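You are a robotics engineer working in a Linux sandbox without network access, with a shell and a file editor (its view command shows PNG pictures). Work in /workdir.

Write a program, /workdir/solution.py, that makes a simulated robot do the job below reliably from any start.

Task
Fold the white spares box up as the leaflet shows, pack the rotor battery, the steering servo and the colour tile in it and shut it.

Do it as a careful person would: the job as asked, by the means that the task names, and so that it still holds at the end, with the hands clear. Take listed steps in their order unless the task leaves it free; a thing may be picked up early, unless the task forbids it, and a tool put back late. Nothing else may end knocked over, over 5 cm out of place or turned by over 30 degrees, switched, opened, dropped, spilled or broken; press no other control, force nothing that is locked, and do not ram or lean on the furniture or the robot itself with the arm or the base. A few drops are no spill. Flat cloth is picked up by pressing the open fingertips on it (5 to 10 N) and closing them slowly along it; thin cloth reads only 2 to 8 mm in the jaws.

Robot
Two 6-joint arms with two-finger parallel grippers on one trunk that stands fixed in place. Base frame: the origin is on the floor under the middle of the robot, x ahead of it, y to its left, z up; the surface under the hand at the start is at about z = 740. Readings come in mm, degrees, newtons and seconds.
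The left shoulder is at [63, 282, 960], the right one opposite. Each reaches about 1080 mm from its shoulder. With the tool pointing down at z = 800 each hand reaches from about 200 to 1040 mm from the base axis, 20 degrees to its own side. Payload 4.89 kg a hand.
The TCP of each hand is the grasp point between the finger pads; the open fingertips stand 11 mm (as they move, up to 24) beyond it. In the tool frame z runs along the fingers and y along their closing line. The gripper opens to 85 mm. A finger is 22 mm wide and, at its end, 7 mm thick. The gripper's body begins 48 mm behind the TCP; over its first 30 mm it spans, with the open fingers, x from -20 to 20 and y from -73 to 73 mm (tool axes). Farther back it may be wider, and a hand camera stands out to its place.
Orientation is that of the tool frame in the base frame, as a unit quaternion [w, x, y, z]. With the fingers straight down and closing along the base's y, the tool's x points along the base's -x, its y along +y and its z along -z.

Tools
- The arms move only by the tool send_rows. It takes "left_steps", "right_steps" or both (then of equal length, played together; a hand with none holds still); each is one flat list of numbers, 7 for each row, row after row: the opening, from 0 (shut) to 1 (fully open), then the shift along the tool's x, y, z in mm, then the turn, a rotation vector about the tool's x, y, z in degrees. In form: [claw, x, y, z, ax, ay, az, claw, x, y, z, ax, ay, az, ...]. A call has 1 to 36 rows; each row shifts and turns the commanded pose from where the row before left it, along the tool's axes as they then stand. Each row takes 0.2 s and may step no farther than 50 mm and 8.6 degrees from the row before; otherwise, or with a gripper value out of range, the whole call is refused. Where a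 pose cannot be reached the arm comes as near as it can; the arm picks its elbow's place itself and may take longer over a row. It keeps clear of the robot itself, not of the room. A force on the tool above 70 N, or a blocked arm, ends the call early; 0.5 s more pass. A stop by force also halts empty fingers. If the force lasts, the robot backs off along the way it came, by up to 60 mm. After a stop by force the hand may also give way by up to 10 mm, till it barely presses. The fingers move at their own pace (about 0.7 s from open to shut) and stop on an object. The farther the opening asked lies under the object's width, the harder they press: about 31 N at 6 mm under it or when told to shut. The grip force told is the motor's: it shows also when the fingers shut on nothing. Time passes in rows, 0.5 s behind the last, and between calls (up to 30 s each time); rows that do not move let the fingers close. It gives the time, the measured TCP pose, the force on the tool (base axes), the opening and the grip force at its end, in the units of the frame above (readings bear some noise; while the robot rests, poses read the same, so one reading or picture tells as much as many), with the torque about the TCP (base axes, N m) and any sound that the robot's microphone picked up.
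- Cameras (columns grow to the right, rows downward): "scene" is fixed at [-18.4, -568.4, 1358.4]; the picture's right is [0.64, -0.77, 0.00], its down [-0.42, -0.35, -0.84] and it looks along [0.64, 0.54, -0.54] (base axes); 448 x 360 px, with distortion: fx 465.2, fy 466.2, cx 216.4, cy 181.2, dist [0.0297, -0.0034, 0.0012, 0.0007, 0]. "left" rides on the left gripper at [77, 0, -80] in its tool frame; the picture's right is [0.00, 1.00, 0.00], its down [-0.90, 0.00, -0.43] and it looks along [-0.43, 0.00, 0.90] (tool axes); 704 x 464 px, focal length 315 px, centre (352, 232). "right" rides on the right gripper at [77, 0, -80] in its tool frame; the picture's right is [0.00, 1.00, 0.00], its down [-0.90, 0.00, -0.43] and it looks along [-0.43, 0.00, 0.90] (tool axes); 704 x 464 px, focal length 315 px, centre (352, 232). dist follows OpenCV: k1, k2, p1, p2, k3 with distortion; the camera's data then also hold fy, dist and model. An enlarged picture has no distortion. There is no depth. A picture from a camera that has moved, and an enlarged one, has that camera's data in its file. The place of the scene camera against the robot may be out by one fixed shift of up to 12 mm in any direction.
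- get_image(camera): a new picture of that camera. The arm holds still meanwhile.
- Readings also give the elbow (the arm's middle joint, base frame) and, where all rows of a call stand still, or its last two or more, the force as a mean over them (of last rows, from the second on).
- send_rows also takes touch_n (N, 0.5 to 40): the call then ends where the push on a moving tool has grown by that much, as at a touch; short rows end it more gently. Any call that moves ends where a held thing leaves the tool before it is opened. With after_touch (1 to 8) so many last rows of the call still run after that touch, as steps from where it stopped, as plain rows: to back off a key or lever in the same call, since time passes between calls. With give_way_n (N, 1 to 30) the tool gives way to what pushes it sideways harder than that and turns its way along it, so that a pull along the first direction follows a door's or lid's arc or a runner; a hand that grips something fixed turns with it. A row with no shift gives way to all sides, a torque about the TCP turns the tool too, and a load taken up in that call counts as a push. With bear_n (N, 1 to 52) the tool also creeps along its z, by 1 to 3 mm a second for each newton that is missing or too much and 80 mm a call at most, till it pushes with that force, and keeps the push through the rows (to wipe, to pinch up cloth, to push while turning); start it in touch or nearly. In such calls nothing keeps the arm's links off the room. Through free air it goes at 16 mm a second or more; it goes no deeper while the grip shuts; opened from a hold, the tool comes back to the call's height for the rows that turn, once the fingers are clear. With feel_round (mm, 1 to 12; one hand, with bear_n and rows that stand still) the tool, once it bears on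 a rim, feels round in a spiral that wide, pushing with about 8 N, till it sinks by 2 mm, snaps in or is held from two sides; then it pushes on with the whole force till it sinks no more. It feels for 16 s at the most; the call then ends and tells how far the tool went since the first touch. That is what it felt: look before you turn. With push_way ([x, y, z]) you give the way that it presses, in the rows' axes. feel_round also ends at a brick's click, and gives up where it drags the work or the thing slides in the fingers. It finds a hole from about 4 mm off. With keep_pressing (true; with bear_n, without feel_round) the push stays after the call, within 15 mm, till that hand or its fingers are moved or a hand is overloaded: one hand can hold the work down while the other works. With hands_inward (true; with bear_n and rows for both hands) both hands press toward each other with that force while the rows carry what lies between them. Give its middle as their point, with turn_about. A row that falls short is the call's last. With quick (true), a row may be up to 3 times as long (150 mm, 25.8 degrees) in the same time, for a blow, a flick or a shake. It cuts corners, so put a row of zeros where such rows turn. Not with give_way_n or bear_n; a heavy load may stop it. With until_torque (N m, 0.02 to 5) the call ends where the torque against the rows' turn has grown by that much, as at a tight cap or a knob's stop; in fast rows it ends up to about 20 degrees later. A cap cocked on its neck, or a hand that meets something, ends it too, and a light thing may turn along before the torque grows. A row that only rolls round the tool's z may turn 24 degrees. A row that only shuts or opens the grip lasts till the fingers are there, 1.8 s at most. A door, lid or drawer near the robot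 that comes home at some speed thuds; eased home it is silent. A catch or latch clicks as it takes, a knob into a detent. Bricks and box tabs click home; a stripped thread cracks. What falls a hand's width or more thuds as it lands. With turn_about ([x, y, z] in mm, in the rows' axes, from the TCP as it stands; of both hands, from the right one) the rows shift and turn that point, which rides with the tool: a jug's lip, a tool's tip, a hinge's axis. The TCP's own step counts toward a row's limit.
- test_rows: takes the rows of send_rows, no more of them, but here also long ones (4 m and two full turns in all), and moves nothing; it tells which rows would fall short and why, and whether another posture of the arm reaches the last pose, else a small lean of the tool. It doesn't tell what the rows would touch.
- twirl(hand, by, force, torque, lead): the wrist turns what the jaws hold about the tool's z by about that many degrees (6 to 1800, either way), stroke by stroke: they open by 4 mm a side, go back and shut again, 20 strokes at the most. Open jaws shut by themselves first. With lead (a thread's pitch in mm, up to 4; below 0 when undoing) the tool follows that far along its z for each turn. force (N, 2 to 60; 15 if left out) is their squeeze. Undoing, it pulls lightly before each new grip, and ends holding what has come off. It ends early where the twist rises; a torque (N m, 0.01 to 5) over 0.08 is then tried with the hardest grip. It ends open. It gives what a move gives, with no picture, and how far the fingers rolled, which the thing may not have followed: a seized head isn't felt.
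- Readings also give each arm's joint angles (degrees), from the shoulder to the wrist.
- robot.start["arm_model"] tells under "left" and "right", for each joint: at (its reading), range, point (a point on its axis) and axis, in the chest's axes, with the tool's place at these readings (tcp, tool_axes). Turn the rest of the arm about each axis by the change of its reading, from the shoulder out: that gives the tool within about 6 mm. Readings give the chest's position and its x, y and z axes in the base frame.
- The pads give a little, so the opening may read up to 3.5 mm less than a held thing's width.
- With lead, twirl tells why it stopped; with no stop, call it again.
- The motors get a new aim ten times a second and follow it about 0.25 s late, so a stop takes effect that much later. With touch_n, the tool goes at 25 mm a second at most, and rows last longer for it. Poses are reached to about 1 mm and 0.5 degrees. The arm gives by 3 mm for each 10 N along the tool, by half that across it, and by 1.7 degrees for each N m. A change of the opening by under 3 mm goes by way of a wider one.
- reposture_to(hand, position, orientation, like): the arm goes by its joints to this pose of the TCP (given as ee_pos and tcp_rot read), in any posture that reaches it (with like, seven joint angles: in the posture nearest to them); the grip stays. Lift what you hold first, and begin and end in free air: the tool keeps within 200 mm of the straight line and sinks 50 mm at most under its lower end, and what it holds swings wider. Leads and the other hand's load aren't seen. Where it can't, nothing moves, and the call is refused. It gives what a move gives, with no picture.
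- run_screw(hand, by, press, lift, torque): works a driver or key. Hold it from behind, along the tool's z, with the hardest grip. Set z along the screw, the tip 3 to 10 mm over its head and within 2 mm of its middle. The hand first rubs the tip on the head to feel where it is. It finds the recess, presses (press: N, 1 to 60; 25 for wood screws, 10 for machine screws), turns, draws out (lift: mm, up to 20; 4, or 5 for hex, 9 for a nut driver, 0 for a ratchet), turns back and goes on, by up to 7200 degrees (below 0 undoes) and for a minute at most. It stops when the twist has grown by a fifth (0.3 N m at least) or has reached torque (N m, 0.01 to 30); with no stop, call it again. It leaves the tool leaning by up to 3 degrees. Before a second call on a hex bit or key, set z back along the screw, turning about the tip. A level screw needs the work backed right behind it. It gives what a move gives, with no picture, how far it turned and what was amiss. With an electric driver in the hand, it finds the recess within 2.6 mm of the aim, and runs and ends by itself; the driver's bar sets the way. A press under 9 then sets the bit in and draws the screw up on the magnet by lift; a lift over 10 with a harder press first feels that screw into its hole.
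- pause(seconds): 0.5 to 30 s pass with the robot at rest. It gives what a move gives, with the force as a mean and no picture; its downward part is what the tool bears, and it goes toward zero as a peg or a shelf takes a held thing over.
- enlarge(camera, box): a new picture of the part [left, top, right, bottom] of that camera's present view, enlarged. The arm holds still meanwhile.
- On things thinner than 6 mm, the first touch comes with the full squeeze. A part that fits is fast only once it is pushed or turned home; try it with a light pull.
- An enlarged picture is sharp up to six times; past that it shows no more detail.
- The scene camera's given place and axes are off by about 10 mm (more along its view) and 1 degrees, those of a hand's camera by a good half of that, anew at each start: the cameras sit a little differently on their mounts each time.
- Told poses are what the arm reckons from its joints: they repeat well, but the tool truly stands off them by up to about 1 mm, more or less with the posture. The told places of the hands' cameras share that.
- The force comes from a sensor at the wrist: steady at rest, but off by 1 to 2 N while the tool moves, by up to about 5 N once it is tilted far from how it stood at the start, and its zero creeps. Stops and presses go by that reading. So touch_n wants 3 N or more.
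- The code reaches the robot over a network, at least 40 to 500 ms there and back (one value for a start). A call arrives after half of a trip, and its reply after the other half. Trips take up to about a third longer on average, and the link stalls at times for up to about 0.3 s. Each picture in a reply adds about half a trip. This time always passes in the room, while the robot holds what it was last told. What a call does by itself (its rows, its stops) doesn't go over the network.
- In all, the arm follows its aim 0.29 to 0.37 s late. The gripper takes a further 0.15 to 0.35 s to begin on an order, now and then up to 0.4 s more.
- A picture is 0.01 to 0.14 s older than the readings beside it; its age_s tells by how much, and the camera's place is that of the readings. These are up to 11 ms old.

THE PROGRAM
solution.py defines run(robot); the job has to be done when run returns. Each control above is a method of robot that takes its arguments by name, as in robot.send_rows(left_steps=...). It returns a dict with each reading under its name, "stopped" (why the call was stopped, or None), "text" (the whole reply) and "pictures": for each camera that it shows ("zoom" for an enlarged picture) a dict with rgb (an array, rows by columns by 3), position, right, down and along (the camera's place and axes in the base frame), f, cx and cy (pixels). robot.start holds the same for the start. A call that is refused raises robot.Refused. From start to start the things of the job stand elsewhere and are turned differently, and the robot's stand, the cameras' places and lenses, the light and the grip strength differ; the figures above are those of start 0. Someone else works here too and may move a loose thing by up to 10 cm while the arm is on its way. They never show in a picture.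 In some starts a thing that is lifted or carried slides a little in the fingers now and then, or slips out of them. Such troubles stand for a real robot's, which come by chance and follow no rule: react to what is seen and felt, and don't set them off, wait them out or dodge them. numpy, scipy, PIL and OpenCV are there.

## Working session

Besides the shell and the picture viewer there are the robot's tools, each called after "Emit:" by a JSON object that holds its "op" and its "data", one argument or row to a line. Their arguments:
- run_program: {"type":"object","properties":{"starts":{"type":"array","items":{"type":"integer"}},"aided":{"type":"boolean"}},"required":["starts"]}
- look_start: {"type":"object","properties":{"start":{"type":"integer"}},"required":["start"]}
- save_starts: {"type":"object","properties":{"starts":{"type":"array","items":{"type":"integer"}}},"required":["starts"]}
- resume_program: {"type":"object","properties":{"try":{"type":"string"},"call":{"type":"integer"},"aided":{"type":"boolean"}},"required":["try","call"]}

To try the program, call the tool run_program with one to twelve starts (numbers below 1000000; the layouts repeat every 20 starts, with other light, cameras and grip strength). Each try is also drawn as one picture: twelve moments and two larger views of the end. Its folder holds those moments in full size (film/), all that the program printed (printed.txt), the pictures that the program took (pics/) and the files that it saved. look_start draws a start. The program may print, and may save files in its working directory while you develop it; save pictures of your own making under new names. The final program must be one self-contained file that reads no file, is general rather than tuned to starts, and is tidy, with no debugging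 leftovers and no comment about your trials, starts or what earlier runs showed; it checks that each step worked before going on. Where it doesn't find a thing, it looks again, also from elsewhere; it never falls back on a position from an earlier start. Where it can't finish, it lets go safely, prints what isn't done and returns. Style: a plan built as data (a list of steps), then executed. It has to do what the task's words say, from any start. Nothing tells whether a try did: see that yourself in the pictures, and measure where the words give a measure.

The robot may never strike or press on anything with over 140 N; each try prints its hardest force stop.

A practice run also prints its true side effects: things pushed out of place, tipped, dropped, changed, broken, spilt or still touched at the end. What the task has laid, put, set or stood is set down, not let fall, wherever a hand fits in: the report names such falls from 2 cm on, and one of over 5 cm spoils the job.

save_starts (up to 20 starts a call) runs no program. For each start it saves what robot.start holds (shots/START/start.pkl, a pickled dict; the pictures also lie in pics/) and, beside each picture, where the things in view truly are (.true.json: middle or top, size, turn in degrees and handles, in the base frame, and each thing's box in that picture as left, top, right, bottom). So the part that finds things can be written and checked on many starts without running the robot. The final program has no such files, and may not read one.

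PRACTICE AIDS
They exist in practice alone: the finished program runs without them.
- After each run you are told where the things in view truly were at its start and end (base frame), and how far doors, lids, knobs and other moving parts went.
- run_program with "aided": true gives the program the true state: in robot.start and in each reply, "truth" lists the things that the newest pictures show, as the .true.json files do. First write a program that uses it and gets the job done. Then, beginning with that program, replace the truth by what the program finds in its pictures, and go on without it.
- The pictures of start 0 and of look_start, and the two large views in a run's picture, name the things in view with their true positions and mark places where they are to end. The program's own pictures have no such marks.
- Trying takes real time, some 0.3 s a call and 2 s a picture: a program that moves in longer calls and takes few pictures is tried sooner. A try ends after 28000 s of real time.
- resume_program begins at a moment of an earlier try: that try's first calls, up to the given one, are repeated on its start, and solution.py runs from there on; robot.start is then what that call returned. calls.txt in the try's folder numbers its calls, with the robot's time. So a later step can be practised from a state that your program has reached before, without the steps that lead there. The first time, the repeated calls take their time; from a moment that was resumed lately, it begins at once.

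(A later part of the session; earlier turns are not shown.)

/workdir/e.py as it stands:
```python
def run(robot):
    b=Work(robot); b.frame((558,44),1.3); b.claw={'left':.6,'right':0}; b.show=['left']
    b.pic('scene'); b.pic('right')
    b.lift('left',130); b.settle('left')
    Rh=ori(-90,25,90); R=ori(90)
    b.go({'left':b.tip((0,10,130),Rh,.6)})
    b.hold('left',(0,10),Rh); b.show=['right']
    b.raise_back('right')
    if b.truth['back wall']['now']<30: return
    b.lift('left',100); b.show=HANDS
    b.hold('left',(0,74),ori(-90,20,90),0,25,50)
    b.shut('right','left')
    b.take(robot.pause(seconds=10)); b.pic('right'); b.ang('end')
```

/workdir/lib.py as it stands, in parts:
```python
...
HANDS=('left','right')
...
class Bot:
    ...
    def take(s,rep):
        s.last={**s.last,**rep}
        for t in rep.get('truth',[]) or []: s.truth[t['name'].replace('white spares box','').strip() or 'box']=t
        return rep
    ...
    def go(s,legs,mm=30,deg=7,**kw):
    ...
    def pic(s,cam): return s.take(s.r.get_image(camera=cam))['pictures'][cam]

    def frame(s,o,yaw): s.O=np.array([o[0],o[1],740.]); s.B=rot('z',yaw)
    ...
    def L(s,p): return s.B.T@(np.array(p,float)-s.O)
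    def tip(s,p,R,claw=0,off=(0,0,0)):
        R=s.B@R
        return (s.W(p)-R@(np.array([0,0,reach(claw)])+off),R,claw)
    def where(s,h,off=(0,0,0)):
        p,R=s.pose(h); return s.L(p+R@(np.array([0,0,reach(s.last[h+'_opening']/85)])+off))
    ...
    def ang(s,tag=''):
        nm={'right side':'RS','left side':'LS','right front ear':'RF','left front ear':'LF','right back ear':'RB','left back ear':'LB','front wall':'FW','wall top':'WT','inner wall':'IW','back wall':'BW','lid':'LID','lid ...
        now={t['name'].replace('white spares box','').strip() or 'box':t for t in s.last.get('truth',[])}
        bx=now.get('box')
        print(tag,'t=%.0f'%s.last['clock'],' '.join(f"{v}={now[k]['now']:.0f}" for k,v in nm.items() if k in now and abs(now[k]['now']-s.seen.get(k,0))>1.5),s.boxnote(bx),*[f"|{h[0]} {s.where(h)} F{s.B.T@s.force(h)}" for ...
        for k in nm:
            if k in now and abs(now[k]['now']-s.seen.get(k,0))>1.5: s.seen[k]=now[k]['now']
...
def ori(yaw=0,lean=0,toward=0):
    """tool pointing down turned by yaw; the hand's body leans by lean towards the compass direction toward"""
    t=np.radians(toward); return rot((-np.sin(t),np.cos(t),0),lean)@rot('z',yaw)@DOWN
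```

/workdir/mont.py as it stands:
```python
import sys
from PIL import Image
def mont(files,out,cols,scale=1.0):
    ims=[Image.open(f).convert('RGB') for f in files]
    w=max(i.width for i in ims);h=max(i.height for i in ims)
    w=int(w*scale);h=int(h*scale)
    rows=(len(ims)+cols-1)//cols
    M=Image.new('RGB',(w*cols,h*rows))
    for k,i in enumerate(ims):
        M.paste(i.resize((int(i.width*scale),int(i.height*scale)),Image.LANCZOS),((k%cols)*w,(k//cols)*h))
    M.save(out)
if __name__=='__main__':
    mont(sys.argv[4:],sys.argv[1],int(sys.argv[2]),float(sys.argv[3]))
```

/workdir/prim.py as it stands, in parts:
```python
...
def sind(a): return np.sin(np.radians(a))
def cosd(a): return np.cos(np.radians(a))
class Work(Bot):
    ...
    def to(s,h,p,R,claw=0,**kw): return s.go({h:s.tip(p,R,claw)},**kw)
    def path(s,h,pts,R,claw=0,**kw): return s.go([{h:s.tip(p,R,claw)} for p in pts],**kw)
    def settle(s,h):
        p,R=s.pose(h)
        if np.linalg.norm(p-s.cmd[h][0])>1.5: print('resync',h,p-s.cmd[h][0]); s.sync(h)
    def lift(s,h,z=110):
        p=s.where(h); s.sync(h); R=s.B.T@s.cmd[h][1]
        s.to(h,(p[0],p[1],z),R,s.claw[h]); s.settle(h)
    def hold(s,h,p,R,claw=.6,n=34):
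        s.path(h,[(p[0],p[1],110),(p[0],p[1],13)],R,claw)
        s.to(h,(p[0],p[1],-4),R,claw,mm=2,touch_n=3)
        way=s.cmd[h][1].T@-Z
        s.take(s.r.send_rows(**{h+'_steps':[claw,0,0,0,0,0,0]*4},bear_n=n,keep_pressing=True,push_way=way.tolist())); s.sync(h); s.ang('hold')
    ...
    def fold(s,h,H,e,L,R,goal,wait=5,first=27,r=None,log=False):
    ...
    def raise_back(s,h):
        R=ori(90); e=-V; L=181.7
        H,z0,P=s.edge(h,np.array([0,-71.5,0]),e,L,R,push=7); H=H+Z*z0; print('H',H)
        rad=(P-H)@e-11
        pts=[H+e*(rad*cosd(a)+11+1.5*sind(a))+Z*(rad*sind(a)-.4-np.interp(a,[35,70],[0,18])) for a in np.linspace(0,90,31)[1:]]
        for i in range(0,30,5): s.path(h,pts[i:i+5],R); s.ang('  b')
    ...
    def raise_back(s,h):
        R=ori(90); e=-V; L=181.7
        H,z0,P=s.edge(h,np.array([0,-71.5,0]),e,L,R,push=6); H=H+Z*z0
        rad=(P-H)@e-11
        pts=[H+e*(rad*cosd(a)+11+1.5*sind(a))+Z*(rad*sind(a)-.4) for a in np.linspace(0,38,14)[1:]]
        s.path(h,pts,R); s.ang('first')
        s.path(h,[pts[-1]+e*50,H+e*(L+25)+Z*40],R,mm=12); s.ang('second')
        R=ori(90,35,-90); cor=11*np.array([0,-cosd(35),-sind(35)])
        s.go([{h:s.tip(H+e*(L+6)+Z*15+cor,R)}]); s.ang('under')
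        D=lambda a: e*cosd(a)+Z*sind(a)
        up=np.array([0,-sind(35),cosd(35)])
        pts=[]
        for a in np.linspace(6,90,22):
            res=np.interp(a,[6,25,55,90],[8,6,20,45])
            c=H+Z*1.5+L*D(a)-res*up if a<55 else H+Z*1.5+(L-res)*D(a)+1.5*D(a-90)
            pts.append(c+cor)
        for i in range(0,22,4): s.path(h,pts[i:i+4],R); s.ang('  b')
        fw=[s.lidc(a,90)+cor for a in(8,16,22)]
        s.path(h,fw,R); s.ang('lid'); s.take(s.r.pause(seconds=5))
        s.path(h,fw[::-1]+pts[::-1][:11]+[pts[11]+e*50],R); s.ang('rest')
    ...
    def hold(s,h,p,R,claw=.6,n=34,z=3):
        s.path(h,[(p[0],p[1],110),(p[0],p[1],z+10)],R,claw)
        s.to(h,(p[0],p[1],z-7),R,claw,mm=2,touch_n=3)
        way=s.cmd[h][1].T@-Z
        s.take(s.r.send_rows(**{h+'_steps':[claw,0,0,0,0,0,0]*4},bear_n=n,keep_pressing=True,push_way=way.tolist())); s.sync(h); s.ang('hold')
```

Emit:
{"op": "resume_program", "data": {
  "try": "021_start3",
  "call": 122,
  "aided": true
}}

```text
start 3: the program ran to its end; ended at 336 s after 22 calls; force stops 0; side effects: fs box is still touched; picture: runs/023_start3/film.png
truly, at the start (base frame, mm): white spares box middle [553.0, 44.0, 741.0], turned -179.0 degrees; rotor battery middle [646.0, 292.0, 750.0], turned 35.0 degrees; white spares box inside top [553.0, 42.0, 743.0], turned -179.0 degrees; steering servo middle [459.0, 267.0, 750.0], turned 69.0 degrees; colour tile middle [447.0, -289.0, 749.0], turned 167.0 degrees; white spares box left lid wing middle [665.0, -143.0, 741.0], turned to 0.0 degrees (shut 90.0, open 0.0); white spares box lid flap middle [556.0, -227.0, 741.0], turned to 0.0 degrees (shut 90.0, open 0.0); white spares box lid middle [555.0, -142.0, 741.0],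 turned to -0.0 degrees (shut 90.0, open 0.0); white spares box left back ear middle [674.0, -50.0, 741.0], turned to 0.0 degrees (shut 90.0, open 0.0); white spares box inner wall middle [551.0, 192.0, 741.0], turned to 0.0 degrees (shut 90.0, open 0.0); white spares box wall top middle [551.0, 166.0, 741.0], turned to -0.0 degrees (shut 90.0, open 0.0); white spares box back wall middle [554.0, -52.0, 741.0], turned to -0.0 degrees (shut 90.0, open 0.0); white spares box front wall middle [552.0, 139.0, 741.0], turned to -0.0 degrees (shut 90.0, open 0.0); white spares box right lid wing middle [445.0, -146.0, 741.0], turned to 0.0 degrees (shut 90.0, open 0.0); white spares box right front ear middle [432.0, 140.0, 741.0], turned to -0.0 degrees (shut 90.0, open 0.0); white spares box left front ear middle [672.0, 142.0, 741.0], turned to -0.0 degrees (shut 90.0, open 0.0)
truly, at the end (base frame, mm): white spares box middle [559.0, 44.0, 741.0], turned -179.0 degrees; rotor battery middle [646.0, 292.0, 750.0], turned 35.0 degrees; white spares box inside top [559.0, 42.0, 743.0], turned -179.0 degrees; steering servo middle [459.0, 267.0, 750.0], turned 69.0 degrees; colour tile middle [447.0, -289.0, 749.0], turned 167.0 degrees; white spares box inner wall middle [558.0, 109.0, 765.0], turned to 89.7 degrees (shut 90.0, open 0.0); white spares box wall top middle [557.0, 113.0, 789.0], turned to 89.4 degrees (shut 90.0, open 0.0); white spares box left front ear middle [625.0, 114.0, 765.0], turned to 89.6 degrees (shut 90.0, open 0.0); white spares box right front ear middle [490.0, 111.0, 765.0], turned to 89.6 degrees (shut 90.0, open 0.0); white spares box left side middle [656.0, 46.0, 765.0], turned to 89.7 degrees (shut 90.0, open 0.0); white spares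 box right side middle [462.0, 42.0, 765.0], turned to 89.2 degrees (shut 90.0, open 0.0); white spares box lid flap middle [565.0, -203.0, 770.0], turned to 100.2 degrees (shut 90.0, open 0.0); white spares box left back ear middle [631.0, -26.0, 765.0], turned to 82.6 degrees (shut 90.0, open 0.0); white spares box right back ear middle [490.0, -30.0, 765.0], turned to 81.5 degrees (shut 90.0, open 0.0); white spares box back wall middle [561.0, -51.0, 743.0], turned to 3.5 degrees (shut 90.0, open 0.0); white spares box lid middle [563.0, -141.0, 748.0], turned to -0.6 degrees (shut 90.0, open 0.0)
truly, parts that move: white spares box left lid wing turns from 90 (shut) to 0 (open) degrees: 0 at the start, 0 to 86.3 on the way, 86.2 at the end; white spares box lid flap turns from 90 (shut) to 0 (open) degrees: 0 at the start, 0 to 113.8 on the way, 100.2 at the end; white spares box lid turns from 90 (shut) to 0 (open) degrees: -0 at the start, -0.8 to 15.7 on the way, -0.6 at the end; white spares box left back ear turns from 90 (shut) to 0 (open) degrees: 0 at the start, 0 to 83.2 on the way, 82.6 at the end; white spares box inner wall turns from 90 (shut) to 0 (open) degrees: 0 at the start, 0 to 89.7 on the way, 89.7 at the end; white spares box wall top turns from 90 (shut) to 0 (open) degrees: -0 at the start, -0 to 89.4 on the way, 89.4 at the end; white spares box back wall turns from 90 (shut) to 0 (open) degrees: -0 at the start, -0.2 to 25.9 on the way, 3.5 at the end; white spares box front wall turns from 90 (shut) to 0 (open) degrees: -0 at the start, -0 to 89.4 on the way, 89.4 at the end
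hold t=303 RS=91 LS=90 RB=81 LB=82 FW=89 WT=89 IW=90 FL=100 RW=86 LW=86 box[   0.    0.    1. -179.    0.] |l [0.6 9.7 7.3] F[-4.9  0.1 33. ] 
  edge 0 -2.5 6.6 [  -0.8 -264.    -0.3] -0.2
first t=311 BW=26 LID=16  |r [  -0.2 -224.9  109.6] F[-1.3 -2.6 -0.6] 
second t=314 BW=4 LID=-1  |r [  -0.4 -278.3   40.2] F[-0.3 -0.1 -0.1] 
under t=316   |r [  -0.2 -268.3    9.1] F[-0.1 -0.6 -0.7] 
  b t=318 BW=10 LID=8 FL=114  |r [  -0.2 -252.6   46.6] F[ -1.3 -10.2   1.6] 
  b t=319 BW=4 LID=-1 FL=100  |r [  -0.1 -225.5   88.4] F[-0.1 -1.1 -0.7] 
  b t=321   |r [  -0.1 -187.7  119.8] F[-0.2 -1.  -1.1] 
  b t=322   |r [   0.4 -144.8  136.1] F[-0.1 -0.9 -0.9] 
  b t=324   |r [   0.2 -101.9  136.3] F[-0.  -1.  -0.9] 
  b t=325   |r [  0.1 -81.8 132. ] F[-0.1 -0.9 -1. ] 
lid t=326   |r [  0.5 -48.1 127.3] F[-0.1 -1.  -0.9] 
rest t=336   |r [  -0.8 -237.3  119.8] F[-0.1 -0.8 -0.7]
```

```bash
cd /workdir && python3 - <<'EOF'
t=open('prim.py').read()
t=t.replace("for a in np.linspace(0,38,14)[1:]]","for a in np.linspace(0,50,18)[1:]]")
t=t.replace("[pts[-1]+e*50,H+e*(L+25)+Z*40]","[pts[-1]+e*60,H+e*(L+25)+Z*70]")
t=t.replace("R=ori(90,35,-90); cor=11*np.array([0,-cosd(35),-sind(35)])","R=ori(90,25,-90); cor=11*np.array([0,-cosd(25),-sind(25)])")
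t=t.replace("H+e*(L+6)+Z*15+cor","H+e*(L+6)+Z*11+cor").replace("up=np.array([0,-sind(35),cosd(35)])","up=np.array([0,-sind(25),cosd(25)])")
t=t.replace("for a in np.linspace(6,90,22):","for a in np.linspace(7,90,22):").replace("[6,25,55,90],[8,6,20,45]","[6,25,60,90],[12,12,22,45]").replace("res*up if a<55","res*up if a<65")
open('prim.py','w').write(t)
EOF
cat lib.py prim.py e.py > solution.py
```

```text
(no output)
```

Emit:
{"op": "resume_program", "data": {
  "try": "021_start3",
  "call": 122,
  "aided": true
}}

```text
start 3: the program ran to its end; ended at 379 s after 47 calls; force stops 0; side effects: none; picture: runs/024_start3/film.png
truly, at the start (base frame, mm): white spares box middle [553.0, 44.0, 741.0], turned -179.0 degrees; rotor battery middle [646.0, 292.0, 750.0], turned 35.0 degrees; white spares box inside top [553.0, 42.0, 743.0], turned -179.0 degrees; steering servo middle [459.0, 267.0, 750.0], turned 69.0 degrees; colour tile middle [447.0, -289.0, 749.0], turned 167.0 degrees; white spares box left lid wing middle [665.0, -143.0, 741.0], turned to 0.0 degrees (shut 90.0, open 0.0); white spares box lid flap middle [556.0, -227.0, 741.0], turned to 0.0 degrees (shut 90.0, open 0.0); white spares box lid middle [555.0, -142.0, 741.0], turned to -0.0 degrees (shut 90.0, open 0.0); white spares box left back ear middle [674.0, -50.0, 741.0], turned to 0.0 degrees (shut 90.0, open 0.0); white spares box inner wall middle [551.0, 192.0, 741.0], turned to 0.0 degrees (shut 90.0, open 0.0); white spares box wall top middle [551.0, 166.0, 741.0], turned to -0.0 degrees (shut 90.0, open 0.0); white spares box back wall middle [554.0, -52.0, 741.0], turned to -0.0 degrees (shut 90.0, open 0.0); white spares box front wall middle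 [552.0, 139.0, 741.0], turned to -0.0 degrees (shut 90.0, open 0.0); white spares box right lid wing middle [445.0, -146.0, 741.0], turned to 0.0 degrees (shut 90.0, open 0.0); white spares box right front ear middle [432.0, 140.0, 741.0], turned to -0.0 degrees (shut 90.0, open 0.0); white spares box left front ear middle [672.0, 142.0, 741.0], turned to -0.0 degrees (shut 90.0, open 0.0)
truly, at the end (base frame, mm): white spares box middle [560.0, 46.0, 741.0], turned -179.0 degrees; rotor battery middle [646.0, 292.0, 750.0], turned 35.0 degrees; white spares box inside top [560.0, 44.0, 743.0], turned -179.0 degrees; steering servo middle [459.0, 267.0, 750.0], turned 69.0 degrees; colour tile middle [447.0, -289.0, 749.0], turned 167.0 degrees; white spares box lid flap middle [561.0, -8.0, 900.0], turned to 99.8 degrees (shut 90.0, open 0.0); white spares box wall top middle [558.0, 114.0, 789.0], turned to 89.4 degrees (shut 90.0, open 0.0); white spares box front wall middle [558.0, 117.0, 765.0], turned to 89.4 degrees (shut 90.0, open 0.0); white spares box lid middle [561.0, -41.0, 843.0], turned to 52.4 degrees (shut 90.0, open 0.0); white spares box inner wall middle [558.0, 110.0, 765.0], turned to 89.8 degrees (shut 90.0, open 0.0); white spares box right lid wing middle [468.0, -25.0, 842.0], turned to 86.0 degrees (shut 90.0, open 0.0); white spares box left lid wing middle [654.0, -21.0, 842.0], turned to 86.3 degrees (shut 90.0, open 0.0); white spares box right side middle [463.0, 43.0, 765.0], turned to 89.2 degrees (shut 90.0, open 0.0); white spares box left side middle [656.0, 48.0, 765.0], turned to 89.2 degrees (shut 90.0, open 0.0); white spares box back wall middle [561.0, -41.0, 760.0], turned to 50.5 degrees (shut 90.0, open 0.0); leaflet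 middle [883.0, 76.0, 873.0], turned -72.0 degrees
truly, parts that move: white spares box left lid wing turns from 90 (shut) to 0 (open) degrees: 0 at the start, 0 to 87.6 on the way, 86.3 at the end; white spares box lid flap turns from 90 (shut) to 0 (open) degrees: 0 at the start, 0 to 100.2 on the way, 99.8 at the end; white spares box lid turns from 90 (shut) to 0 (open) degrees: -0 at the start, -0 to 90.4 on the way, 52.4 at the end; white spares box left back ear turns from 90 (shut) to 0 (open) degrees: 0 at the start, 0 to 90.1 on the way, 90 at the end; white spares box inner wall turns from 90 (shut) to 0 (open) degrees: 0 at the start, 0 to 89.8 on the way, 89.8 at the end; white spares box wall top turns from 90 (shut) to 0 (open) degrees: -0 at the start, -0 to 89.4 on the way, 89.4 at the end; white spares box back wall turns from 90 (shut) to 0 (open) degrees: -0 at the start, -0.2 to 90.5 on the way, 50.5 at the end; white spares box front wall turns from 90 (shut) to 0 (open) degrees: -0 at the start, -0 to 89.7 on the way, 89.4 at the end
.5 8.8 [   0.3 -264.    -0.2] -0.0
first t=312 RB=84 LB=85 BW=36 LID=18  |r [   0.6 -199.4  136.8] F[-1.4 -2.4  0.4] 
second t=315 RB=82 LB=83 BW=8 LID=2  |r [   0.5 -278.9   70.3] F[-0.6 -0.2  0. ] 
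under t=317   |r [   0.3 -269.6    6.7] F[-0.2  0.  -0.2] 
  b t=318 BW=15 LID=5  |r [   0.4 -249.1   44.4] F[-0.2 -1.4 -0.9] 
  b t=320 BW=25 LID=12  |r [  -0.2 -225.3   86.7] F[-0.2 -2.1 -0.9] 
  b t=322 RB=85 LB=85 BW=38 LID=17  |r [   0.5 -189.7  119.5] F[-0.4 -2.2 -1.1] 
  b t=323 RB=87 LB=87 BW=55  |r [   0.  -146.5  138.4] F[-0.2 -2.3 -0.4] 
  b t=325 BW=72 LID=14  |r [   0.5 -103.7  138.2] F[ 0.3 -2.  -0.6] 
  b t=326 RB=89 LB=89 BW=81  |r [  0.6 -84.1 133.3] F[ 0.3 -1.8 -0.2] 
lid t=327 BW=90 LID=20  |r [  1.1 -50.3 128.4] F[ 1.  -2.6 -0.4] 
rest t=337 RB=86 LB=86 BW=45 LID=8  |r [   0.6 -239.7  119.5] F[ 0.1 -0.7 -0.5] 
hold t=343   |l [-0.1 74.2 48.2] F[-6.4  0.4 24.4] |r [   0.6 -239.4  119.2] F[-0.2 -0.7 -0.8] 
at t=345   |l [-0.1 74.1 48.2] F[-5.9  0.2 23.9] |r [  -0.3 -198.    91.9] F[-0.3 -0.9 -0.8] 
up t=347 RB=89 LB=89 BW=83 LID=12  |l [ 0.2 74.6 48. ] F[-5.9  1.6 23.8] |r [ -0.6 -77.9 149.5] F[-0.3 -1.4 -1.1] 
L36 t=349 BW=90 LID=34  |l [ 0.3 74.5 48. ] F[-5.6  1.2 23.3] |r [ -0.5 -22.6 134.1] F[ 0.6 -1.9  0.5] 
L60 t=351 LID=59  |l [ 0.4 74.5 47.9] F[-3.8  0.7 25.4] |r [ -0.3   7.8 103.4] F[-0.9 -1.4  0.7] 
L66 t=352 LID=64  |l [ 0.5 74.5 47.9] F[-3.8  0.8 25.3] |r [-0.2 12.9 94.1] F[-0.9 -1.5  1.2] 
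resync left [ -0.8  -0.9 -10.9]
let go t=355  box[   2.    1.    1. -179.    0.] |l [  0.6 144.4 108.1] F[-0.5 -1.2 -1.2] |r [-0.4 12.7 93.6] F[-0.5 -0.7  0.7] 
L73 t=356 LID=71  |l [  0.6 144.2 108.5] F[-0.4 -1.1 -0.8] |r [-0.1 17.4 81.6] F[-0.1 -1.   1. ] 
L79 t=357 LID=78  |l [  0.6 144.2 108.5] F[-0.4 -1.1 -0.7] |r [-0.3 20.4 70.8] F[-0.2 -0.7  0.9] 
L85 t=359 LID=84 RW=88  |l [  0.6 144.2 108.4] F[-0.2 -0.9 -0.4] |r [-0.1 21.8 60.1] F[ 0.1 -0.4  0.8] 
L90 t=360 LID=88  |l [  0.5 144.2 108.5] F[-0.4 -1.1 -0.5] |r [-1.1 22.6 51.6] F[-0.5  0.5  1.3] 
L92 t=362 LID=90  |l [  0.6 144.2 108.5] F[-0.6 -0.8 -0.6] |r [-1.  22.6 48.5] F[-0.4  0.2  1.9] 
88 t=366 LID=88  |l [  0.6 144.2 108.5] F[-0.7 -1.1 -0.8] |r [-1.4 22.2 54.5] F[-0.6 -0.4 -0.1] 
80 t=367 BW=87 LID=82  |l [  0.6 144.2 108.4] F[-1.  -0.9 -0.5] |r [-1.1 20.4 69.4] F[-0.6 -0.7 -0.1] 
free t=369 BW=50 LID=52  |l [  0.5 144.2 108.5] F[-0.9 -0.5 -0.8] |r [ -0.8  20.6 159.9] F[-0.7 -0.2 -0.3] 
end t=379   |l [  0.6 144.2 108.5] F[-0.8 -0.4 -0.8] |r [ -0.6  20.7 159.9] F[-0.5 -0.3 -0.3]
```

```bash
cd /workdir && ls runs/024_start3/pics runs/00[2-7]*/pics | head -80; grep -n " 36[0-7]\." runs/024_start3/calls.txt; cat rect.py
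```

```text
runs/002_start1/pics:
000_left.json
000_left.png
000_right.json
000_right.png
000_scene.json
000_scene.png
001_zoom.json
001_zoom.png
002_zoom.json
002_zoom.png
003_zoom.json
003_zoom.png
004_zoom.json
004_zoom.png
005_zoom.json
005_zoom.png
006_zoom.json
006_zoom.png
007_zoom.json
007_zoom.png
008_zoom.json
008_zoom.png

runs/003_start3/pics:
000_left.json
000_left.png
000_right.json
000_right.png
000_scene.json
000_scene.png
003_left.json
003_left.png

runs/004_start3/pics:
000_left.json
000_left.png
000_right.json
000_right.png
000_scene.json
000_scene.png
002_left.json
002_left.png
003_zoom.json
003_zoom.png
004_zoom.json
004_zoom.png
008_right.json
008_right.png
031_left.json
031_left.png
032_zoom.json
032_zoom.png

runs/005_start3/pics:
000_left.json
000_left.png
000_right.json
000_right.png
000_scene.json
000_scene.png
003_scene.json
003_scene.png
012_left.json
012_left.png
016_left.json
016_left.png
019_left.json
019_left.png

runs/006_start3/pics:
000_left.json
000_left.png
000_right.json
000_right.png
000_scene.json
000_scene.png
003_scene.json
003_scene.png
019_left.json
161:161 360.4 s send_rows
162:162 361.6 s send_rows
163:163 365.1 s pause
164:164 365.2 s get_image
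165:165 366.2 s send_rows
166:166 367.1 s send_rows
import json,numpy as np,cv2
def load(f):
    c=json.load(open(f[:-4]+'.json')); c['rgb']=cv2.imread(f)[:,:,::-1].copy(); return c
def proj(c,P):
    d=P-np.array(c['position']); z=d@np.array(c['along'])
    x=d@np.array(c['right'])/z;y=d@np.array(c['down'])/z
    if 'dist' in c:
        k1,k2,p1,p2,k3=c['dist'];r2=x*x+y*y;k=1+k1*r2+k2*r2*r2
        x,y=x*k+2*p1*x*y+p2*(r2+2*x*x),y*k+p1*(r2+2*y*y)+2*p2*x*y
    return np.stack([c['cx']+c['f']*x,c['cy']+c.get('fy',c['f'])*y],-1)
def rect(c,o,yaw,ur,vr,z,s):
    u=np.arange(ur[1],ur[0],-1/s);v=np.arange(vr[1],vr[0],-1/s)
    V,U=np.meshgrid(v,u);a=np.radians(yaw)
    P=np.stack([o[0]+U*np.cos(a)-V*np.sin(a),o[1]+U*np.sin(a)+V*np.cos(a),0*U+z],-1)
    p=proj(c,P).astype(np.float32)-0.5
    return cv2.remap(c['rgb'],p[...,0],p[...,1],cv2.INTER_CUBIC)
if __name__=='__main__':
    a=rect(load('runs/004_start3/pics/002_left.png'),(553,43.6),0.7,(-160,160),(-40,190),743,3)
    b=rect(load('runs/004_start3/pics/008_right.png'),(553,43.6),0.7,(-160,160),(-310,-40),743,3)
    im=np.hstack([a,b]).copy()
    for v in range(-300,190,20):
        x=int((190-v)*3); cv2.line(im,(x,0),(x,8),(255,255,0)); cv2.putText(im,str(v),(x-14,22),0,0.4,(255,255,0))
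    for u in range(-140,160,20):
        y=int((160-u)*3); cv2.line(im,(0,y),(8,y),(255,255,0)); cv2.putText(im,str(u),(10,y+4),0,0.4,(255,255,0))
    cv2.imwrite('v/a.png',im[:,:,::-1])
    for nm,a,v0 in(('a',a,190),('b',b,-40)):
        m=(a[...,0].astype(int)>0.5*(np.percentile(a[...,0],80)+np.percentile(a[...,0],5))).astype(np.uint8)
        cs,_=cv2.findContours(m,cv2.RETR_LIST,cv2.CHAIN_APPROX_NONE)
        for c in cs:
            if len(c)>100:
                p=cv2.approxPolyDP(c,2,True)[:,0]; print(nm,[(round(160-y/3,1),round(v0-x/3,1)) for x,y in p.tolist()])
```

```bash
cd /workdir && python3 mont.py v/a.png 3 0.8 runs/002_start1/pics/00[1-6]_zoom.png; python3 rect.py >/dev/null; cp v/a.png v/b.png; python3 mont.py v/a.png 2 1.0 runs/002_start1/pics/00[1-4]_zoom.png; ls runs/024_start3/pics; python3 -c "
from PIL import Image
import glob
for f in sorted(glob.glob('runs/002_start1/pics/*zoom.png')): print(f,Image.open(f).size)"
```

```text
162_right.json
162_right.png
163_scene.json
163_scene.png
164_right.json
164_right.png
197_scene.json
197_scene.png
198_left.json
198_left.png
207_left.json
207_left.png
213_right.json
213_right.png
runs/002_start1/pics/001_zoom.png (448, 358)
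runs/002_start1/pics/002_zoom.png (448, 358)
runs/002_start1/pics/003_zoom.png (448, 358)
runs/002_start1/pics/004_zoom.png (448, 358)
runs/002_start1/pics/005_zoom.png (448, 358)
runs/002_start1/pics/006_zoom.png (448, 358)
runs/002_start1/pics/007_zoom.png (448, 358)
runs/002_start1/pics/008_zoom.png (448, 358)
```

View /workdir/v/a.png

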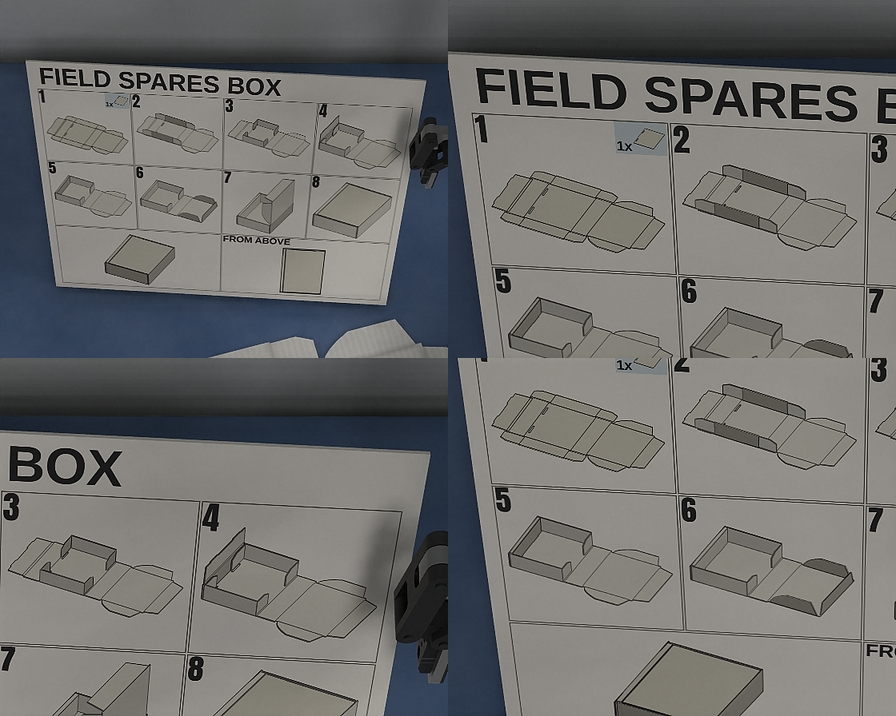

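View /workdir/v/b.png

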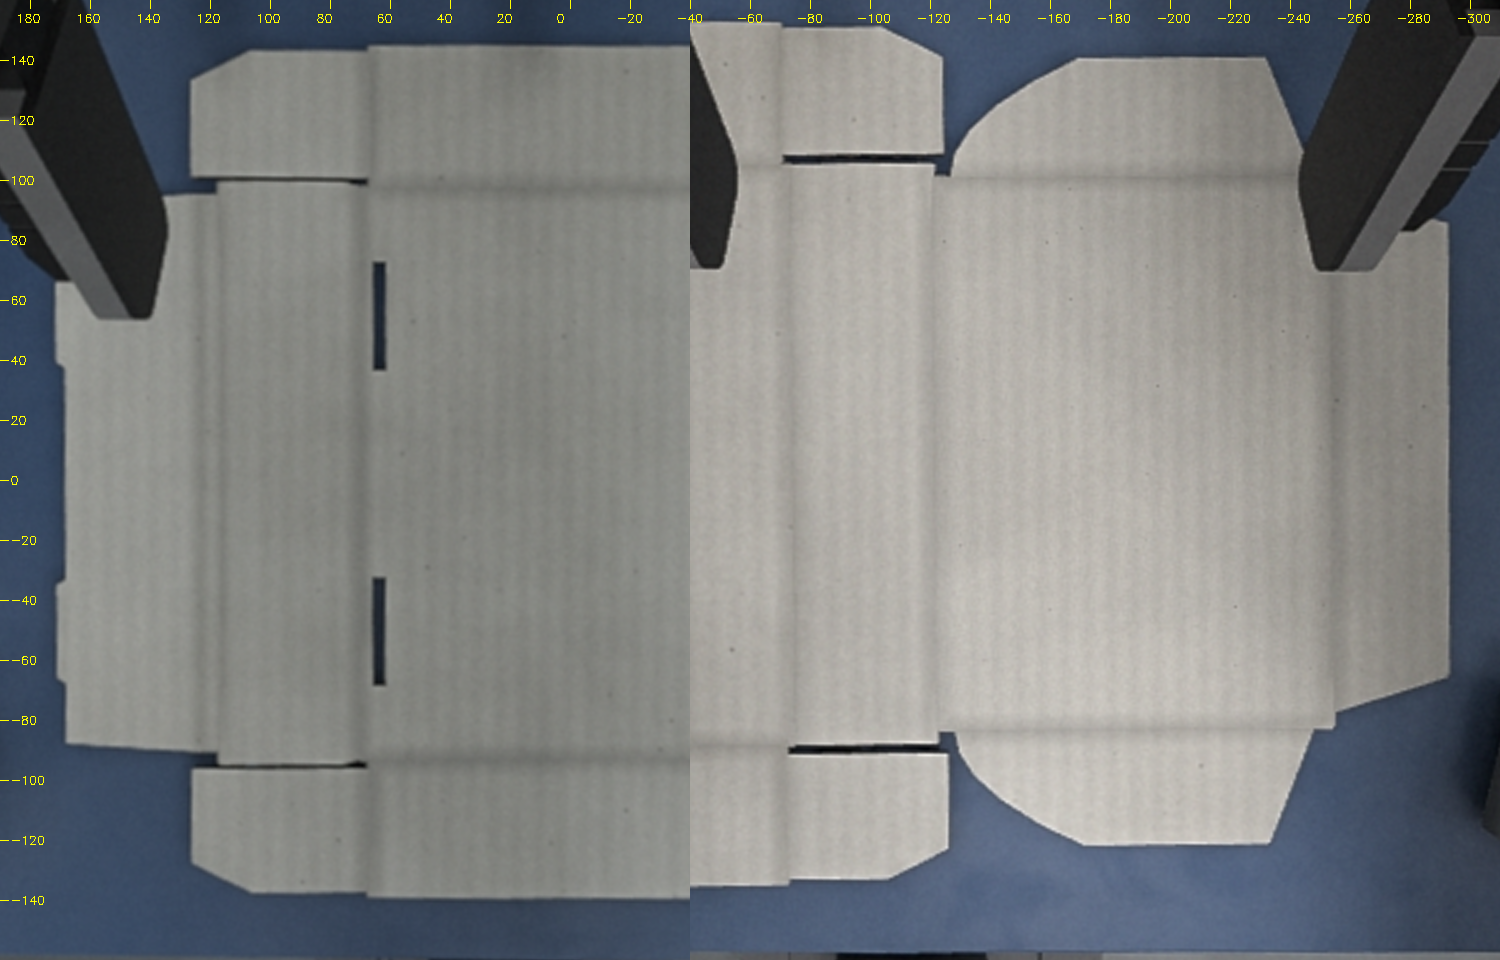

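```bash
cd /workdir && cat > e.py <<'EOF'
def run(robot):
    b=Work(robot); b.frame((560,45),1.3); b.claw={'left':0,'right':0}; b.show=['right']
    R=ori(90); b.pic('scene'); b.pic('left'); b.ang('s')
    p=b.where('right')
    for z in(46,43,40,37):
        b.to('right',(p[0],p[1],z),R,mm=1); b.ang(f'z{z}')
    b.take(robot.pause(seconds=30)); b.ang('30s')
    b.take(robot.pause(seconds=30)); b.ang('60s')
    for z in(48,52,56,62,70):
        b.to('right',(p[0],p[1],z),R,mm=2); b.ang(f'z{z}')
    b.lift('right',170); b.ang('free'); b.take(robot.pause(seconds=10)); b.ang('10s')
EOF
cat lib.py prim.py e.py > solution.py
```

```text
(no output)
```

Emit:
{"op": "resume_program", "data": {
  "try": "024_start3",
  "call": 163,
  "aided": true
}}

```text
start 3: the program ran to its end; ended at 451 s after 15 calls; force stops 0; side effects: none; picture: runs/025_start3/film.png
truly, at the start (base frame, mm): white spares box middle [553.0, 44.0, 741.0], turned -179.0 degrees; rotor battery middle [646.0, 292.0, 750.0], turned 35.0 degrees; white spares box inside top [553.0, 42.0, 743.0], turned -179.0 degrees; steering servo middle [459.0, 267.0, 750.0], turned 69.0 degrees; colour tile middle [447.0, -289.0, 749.0], turned 167.0 degrees; white spares box left lid wing middle [665.0, -143.0, 741.0], turned to 0.0 degrees (shut 90.0, open 0.0); white spares box lid flap middle [556.0, -227.0, 741.0], turned to 0.0 degrees (shut 90.0, open 0.0); white spares box lid middle [555.0, -142.0, 741.0], turned to -0.0 degrees (shut 90.0, open 0.0); white spares box left back ear middle [674.0, -50.0, 741.0], turned to 0.0 degrees (shut 90.0, open 0.0); white spares box inner wall middle [551.0, 192.0, 741.0], turned to 0.0 degrees (shut 90.0, open 0.0); white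 spares box wall top middle [551.0, 166.0, 741.0], turned to -0.0 degrees (shut 90.0, open 0.0); white spares box back wall middle [554.0, -52.0, 741.0], turned to -0.0 degrees (shut 90.0, open 0.0); white spares box front wall middle [552.0, 139.0, 741.0], turned to -0.0 degrees (shut 90.0, open 0.0); white spares box right lid wing middle [445.0, -146.0, 741.0], turned to 0.0 degrees (shut 90.0, open 0.0); white spares box right front ear middle [432.0, 140.0, 741.0], turned to -0.0 degrees (shut 90.0, open 0.0); white spares box left front ear middle [672.0, 142.0, 741.0], turned to -0.0 degrees (shut 90.0, open 0.0)
truly, at the end (base frame, mm): white spares box middle [561.0, 46.0, 741.0], turned -178.0 degrees; rotor battery middle [646.0, 292.0, 750.0], turned 35.0 degrees; white spares box inside top [561.0, 44.0, 743.0], turned -178.0 degrees; steering servo middle [459.0, 267.0, 750.0], turned 69.0 degrees; colour tile middle [447.0, -289.0, 749.0], turned 167.0 degrees; white spares box lid flap middle [562.0, 0.0, 897.0], turned to 99.9 degrees (shut 90.0, open 0.0); white spares box wall top middle [559.0, 114.0, 789.0], turned to 89.3 degrees (shut 90.0, open 0.0); white spares box front wall middle [559.0, 117.0, 765.0], turned to 89.4 degrees (shut 90.0, open 0.0); white spares box inner wall middle [559.0, 110.0, 766.0], turned to 89.9 degrees (shut 90.0, open 0.0); white spares box lid middle [563.0, -36.0, 842.0], turned to 55.8 degrees (shut 90.0, open 0.0); white spares box right lid wing middle [469.0, -21.0, 840.0], turned to 86.0 degrees (shut 90.0, open 0.0); white spares box left lid wing middle [655.0, -16.0, 840.0], turned to 86.4 degrees (shut 90.0, open 0.0); white spares box right side middle [464.0, 43.0, 765.0], turned to 89.6 degrees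 (shut 90.0, open 0.0); white spares box left side middle [657.0, 48.0, 765.0], turned to 89.6 degrees (shut 90.0, open 0.0); white spares box back wall middle [563.0, -41.0, 760.0], turned to 51.1 degrees (shut 90.0, open 0.0); leaflet middle [883.0, 76.0, 873.0], turned -72.0 degrees
truly, parts that move: white spares box left lid wing turns from 90 (shut) to 0 (open) degrees: 0 at the start, 0 to 87.8 on the way, 86.4 at the end; white spares box lid flap turns from 90 (shut) to 0 (open) degrees: 0 at the start, 0 to 104.4 on the way, 99.9 at the end; white spares box lid turns from 90 (shut) to 0 (open) degrees: -0 at the start, -0 to 93 on the way, 55.8 at the end; white spares box left back ear turns from 90 (shut) to 0 (open) degrees: 0 at the start, 0 to 90.1 on the way, 90 at the end; white spares box inner wall turns from 90 (shut) to 0 (open) degrees: 0 at the start, 0 to 89.9 on the way, 89.9 at the end; white spares box wall top turns from 90 (shut) to 0 (open) degrees: -0 at the start, -0 to 89.4 on the way, 89.3 at the end; white spares box back wall turns from 90 (shut) to 0 (open) degrees: -0 at the start, -0.2 to 90.6 on the way, 51.1 at the end; white spares box front wall turns from 90 (shut) to 0 (open) degrees: -0 at the start, -0 to 89.7 on the way, 89.4 at the end
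s t=365 RS=89 LS=89 FW=89 WT=89 IW=90 BW=90 LID=90 FL=100 RW=88 LW=88 box[   0.    1.    1. -179.    0.] |r [-3.  21.7 48.1] F[-0.4  0.   1.7] 
z46 t=367 LID=92  |r [-3.2 21.6 45.7] F[-0.5  0.1  2.3] 
z43 t=368   |r [-3.  21.5 45. ] F[-1.  -0.7  5.5] 
z40 t=369   |r [-3.  21.5 44.7] F[-2.7 -1.4 11.4] 
z37 t=371   |r [-3.  21.6 44.5] F[-4.2 -2.  18.3] 
30s t=401 FL=104  |r [-2.3 21.9 44. ] F[-2.1 -1.3 17.2] 
60s t=432   |r [-2.  22.  44.1] F[-1.1 -0.8 16.6] 
z48 t=434 FL=100  |r [-2.8 21.6 46.6] F[-0.9 -0.3  0.4] 
z52 t=435 BW=89  |r [-2.7 21.4 51.1] F[-0.5 -0.8 -0.1] 
z56 t=436 LID=90  |r [-2.7 21.3 55.2] F[-0.5 -0.7 -0.3] 
z62 t=437 BW=87 LID=87  |r [-2.5 21.5 61.3] F[-0.1 -0.3 -0.3] 
z70 t=439 LID=83  |r [-2.6 21.3 69. ] F[-0.6 -0.8 -0.5] 
free t=440 BW=51 LID=56 RW=86  |r [ -2.8  21.  170.4] F[-0.2 -0.8 -0.5] 
10s t=451   |r [ -2.7  21.  170.4] F[-0.3 -0.2 -0.6]
```

```bash
cd /workdir
grep " 20[2-5]\." runs/021_start3/calls.txt; cat >> prim.py <<'EOF'
    def pack(s,h,name,w,turn,spot,yaw_in):
        s.pic('scene'); s.pic(h); t=s.truth[name]; p=s.L(t['centre']); by=np.degrees(np.arctan2(s.B[1,0],s.B[0,0]))
        y=(t['yaw']+turn-by+90)%180-90
        def at(p,z,y,c):
            P,R,_=s.tip((p[0],p[1],z),ori(y),w/85); return {h:(P,R,c)}
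        o=min(1,(w+28)/85)
        s.go([at(p,110,y,o),at(p,4,y,o)],mm=40); s.go(at(p,4,y,0)); g=s.last[h+'_opening']
        s.go([at(p,100,y,0),at(spot,100,yaw_in,0),at(spot,13,yaw_in,0)],mm=40)
        s.go(at(spot,2,yaw_in,0),mm=2,touch_n=3); z=s.where(h)[2]
        s.go(at(spot,z,yaw_in,(w+12)/85)); s.go(at(spot,120,yaw_in,(w+12)/85))
        print(name,g,z,s.L(s.truth[name]['centre']))
    def lidframe(s,bw,L):
        A=bw+L; return np.array([0,-71.5-47.1*cosd(bw),1.5+47.1*sind(bw)]),-V*cosd(A)+Z*sind(A),V*sind(A)+Z*cosd(A)
    def wingpt(s,su,bw,L,w,sp=92,d=22,lean=15):
        H,a,n=s.lidframe(bw,L)
        c=H+sp*a+su*U*(92+d*cosd(w)+1.5*sind(w))+n*(d*sind(w)-1.5*cosd(w))
        return s.tip(c+11*(su*U*cosd(lean)-Z*sind(lean)),ori(0,lean,90-90*su))
    def pinch_lid(s,bw0,L0):
        def both(*a): return {'right':s.wingpt(-1,*a),'left':s.wingpt(1,*a)}
        def out(l,du,dz): return {h:(p+s.B@(U*du*(1 if h=='left' else -1)+Z*dz),R,c) for h,(p,R,c) in l.items()}
        a=both(bw0,L0,50)
        s.go([out(a,25,70),out(a,25,0)]); s.ang('beside')
        s.go([both(bw0,L0,w) for w in(50,60,70,80,88,96)],mm=5); s.ang('pinched')
        for grp in(((58,10),(66,12),(74,14),(82,17),(88,21)),((90,28),(90,36),(90,44)),((90,50),(90,55)),((90,60),(90,64)),((90,68),(90,71))):
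            s.go([both(*g,96) for g in grp],mm=10); s.ang(f'{grp[-1]}')
        a=both(90,71,96)
        s.go([out(a,20,5)],mm=4); s.ang('released')
        s.go([out(a,25,80)]); s.ang('up')
EOF
cat > e.py <<'EOF'
def run(robot):
    b=Work(robot); b.frame((557,44),1.1); b.claw={'left':.6,'right':0}; b.show=['right']
    Rf=ori(0); b.pic('scene'); b.pic('right')
    b.fold('right',(-92,-203,0),-U,39,Rf,98,first=38,wait=.5)
    b.path('right',[(-130,-300,120),(150,-300,120)],Rf)
    b.fold('right',(92,-203,0),U,39,Rf,98,first=38,wait=.5)
    b.path('right',[(100,-310,120)],Rf)
    b.fold('right',(0,-251.7,0),-V,39.3,ori(90),172,first=38)
    b.frame((558,44),1.3)
    b.lift('left',130); b.settle('left')
    Rh=ori(-90,25,90); R=ori(90)
    b.go({'left':b.tip((0,10,130),Rh,.6)})
    b.hold('left',(0,10),Rh); b.show=['right']
    b.raise_back('right')
    if b.truth['back wall']['now']<30: return
    b.lift('left',120); b.settle('left'); b.to('left',(0,200,160),ori(0)); b.path('right',[(0,-290,180)],ori(0))
    b.pack('left','rotor battery',35,0,(0,-2),-90)
    b.pack('left','steering servo',42,0,(-53,-2),0)
    b.to('left',(100,150,220),ori(0))
    b.path('right',[(-113,-331,220)],ori(0))
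    t=b.truth['colour tile'];
    b.go({'right':b.tip((-113,-331,110),ori(0),.9)})
    b.pack2=True
    P=b.pack
    b.pic('right')
    p=b.L(b.truth['colour tile']['centre']); y=(b.truth['colour tile']['yaw']+45)%90-45
    def at(p,z,y,c):
        P,R,_=b.tip((p[0],p[1],z),ori(y),50/85); return {'right':(P,R,c)}
    b.go([at(p,4,y,.92)]); b.go(at(p,4,y,0)); b.go([at(p,220,y,0),at((53,-2),220,0,0),at((53,-2),13,0,0)],mm=40)
    b.go(at((53,-2),2,0,0),mm=2,touch_n=3); z=b.where('right')[2]; b.go(at((53,-2),z,0,62/85)); b.go(at((53,-2),220,0,62/85))
    b.go({'right':b.tip((-140,-130,220),ori(0))}); b.go({'left':b.tip((140,-130,220),ori(0))})
    b.pic('scene'); b.pic('right'); b.ang('packed')
    b.show=HANDS
    b.pinch_lid(b.truth['back wall']['now'],b.truth['lid']['now'])
    b.go({'left':b.tip((100,200,200),ori(0))}); b.pic('right'); b.ang('left away')
EOF
cat lib.py prim.py e.py > solution.py
```

```text
87 202.1 s send_rows
88 204.4 s send_rows
```

```bash
cd /workdir && ls runs | tail -3 && tail -35 solution.py | head -12 && python3 -c "import ast;ast.parse(open('solution.py').read())"
```

```text
023_start3
024_start3
025_start3
def run(robot):
    b=Work(robot); b.frame((557,44),1.1); b.claw={'left':.6,'right':0}; b.show=['right']
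    Rf=ori(0); b.pic('scene'); b.pic('right')
    b.fold('right',(-92,-203,0),-U,39,Rf,98,first=38,wait=.5)
    b.path('right',[(-130,-300,120),(150,-300,120)],Rf)
    b.fold('right',(92,-203,0),U,39,Rf,98,first=38,wait=.5)
    b.path('right',[(100,-310,120)],Rf)
    b.fold('right',(0,-251.7,0),-V,39.3,ori(90),172,first=38)
    b.frame((558,44),1.3)
    b.lift('left',130); b.settle('left')
    Rh=ori(-90,25,90); R=ori(90)
    b.go({'left':b.tip((0,10,130),Rh,.6)})
```

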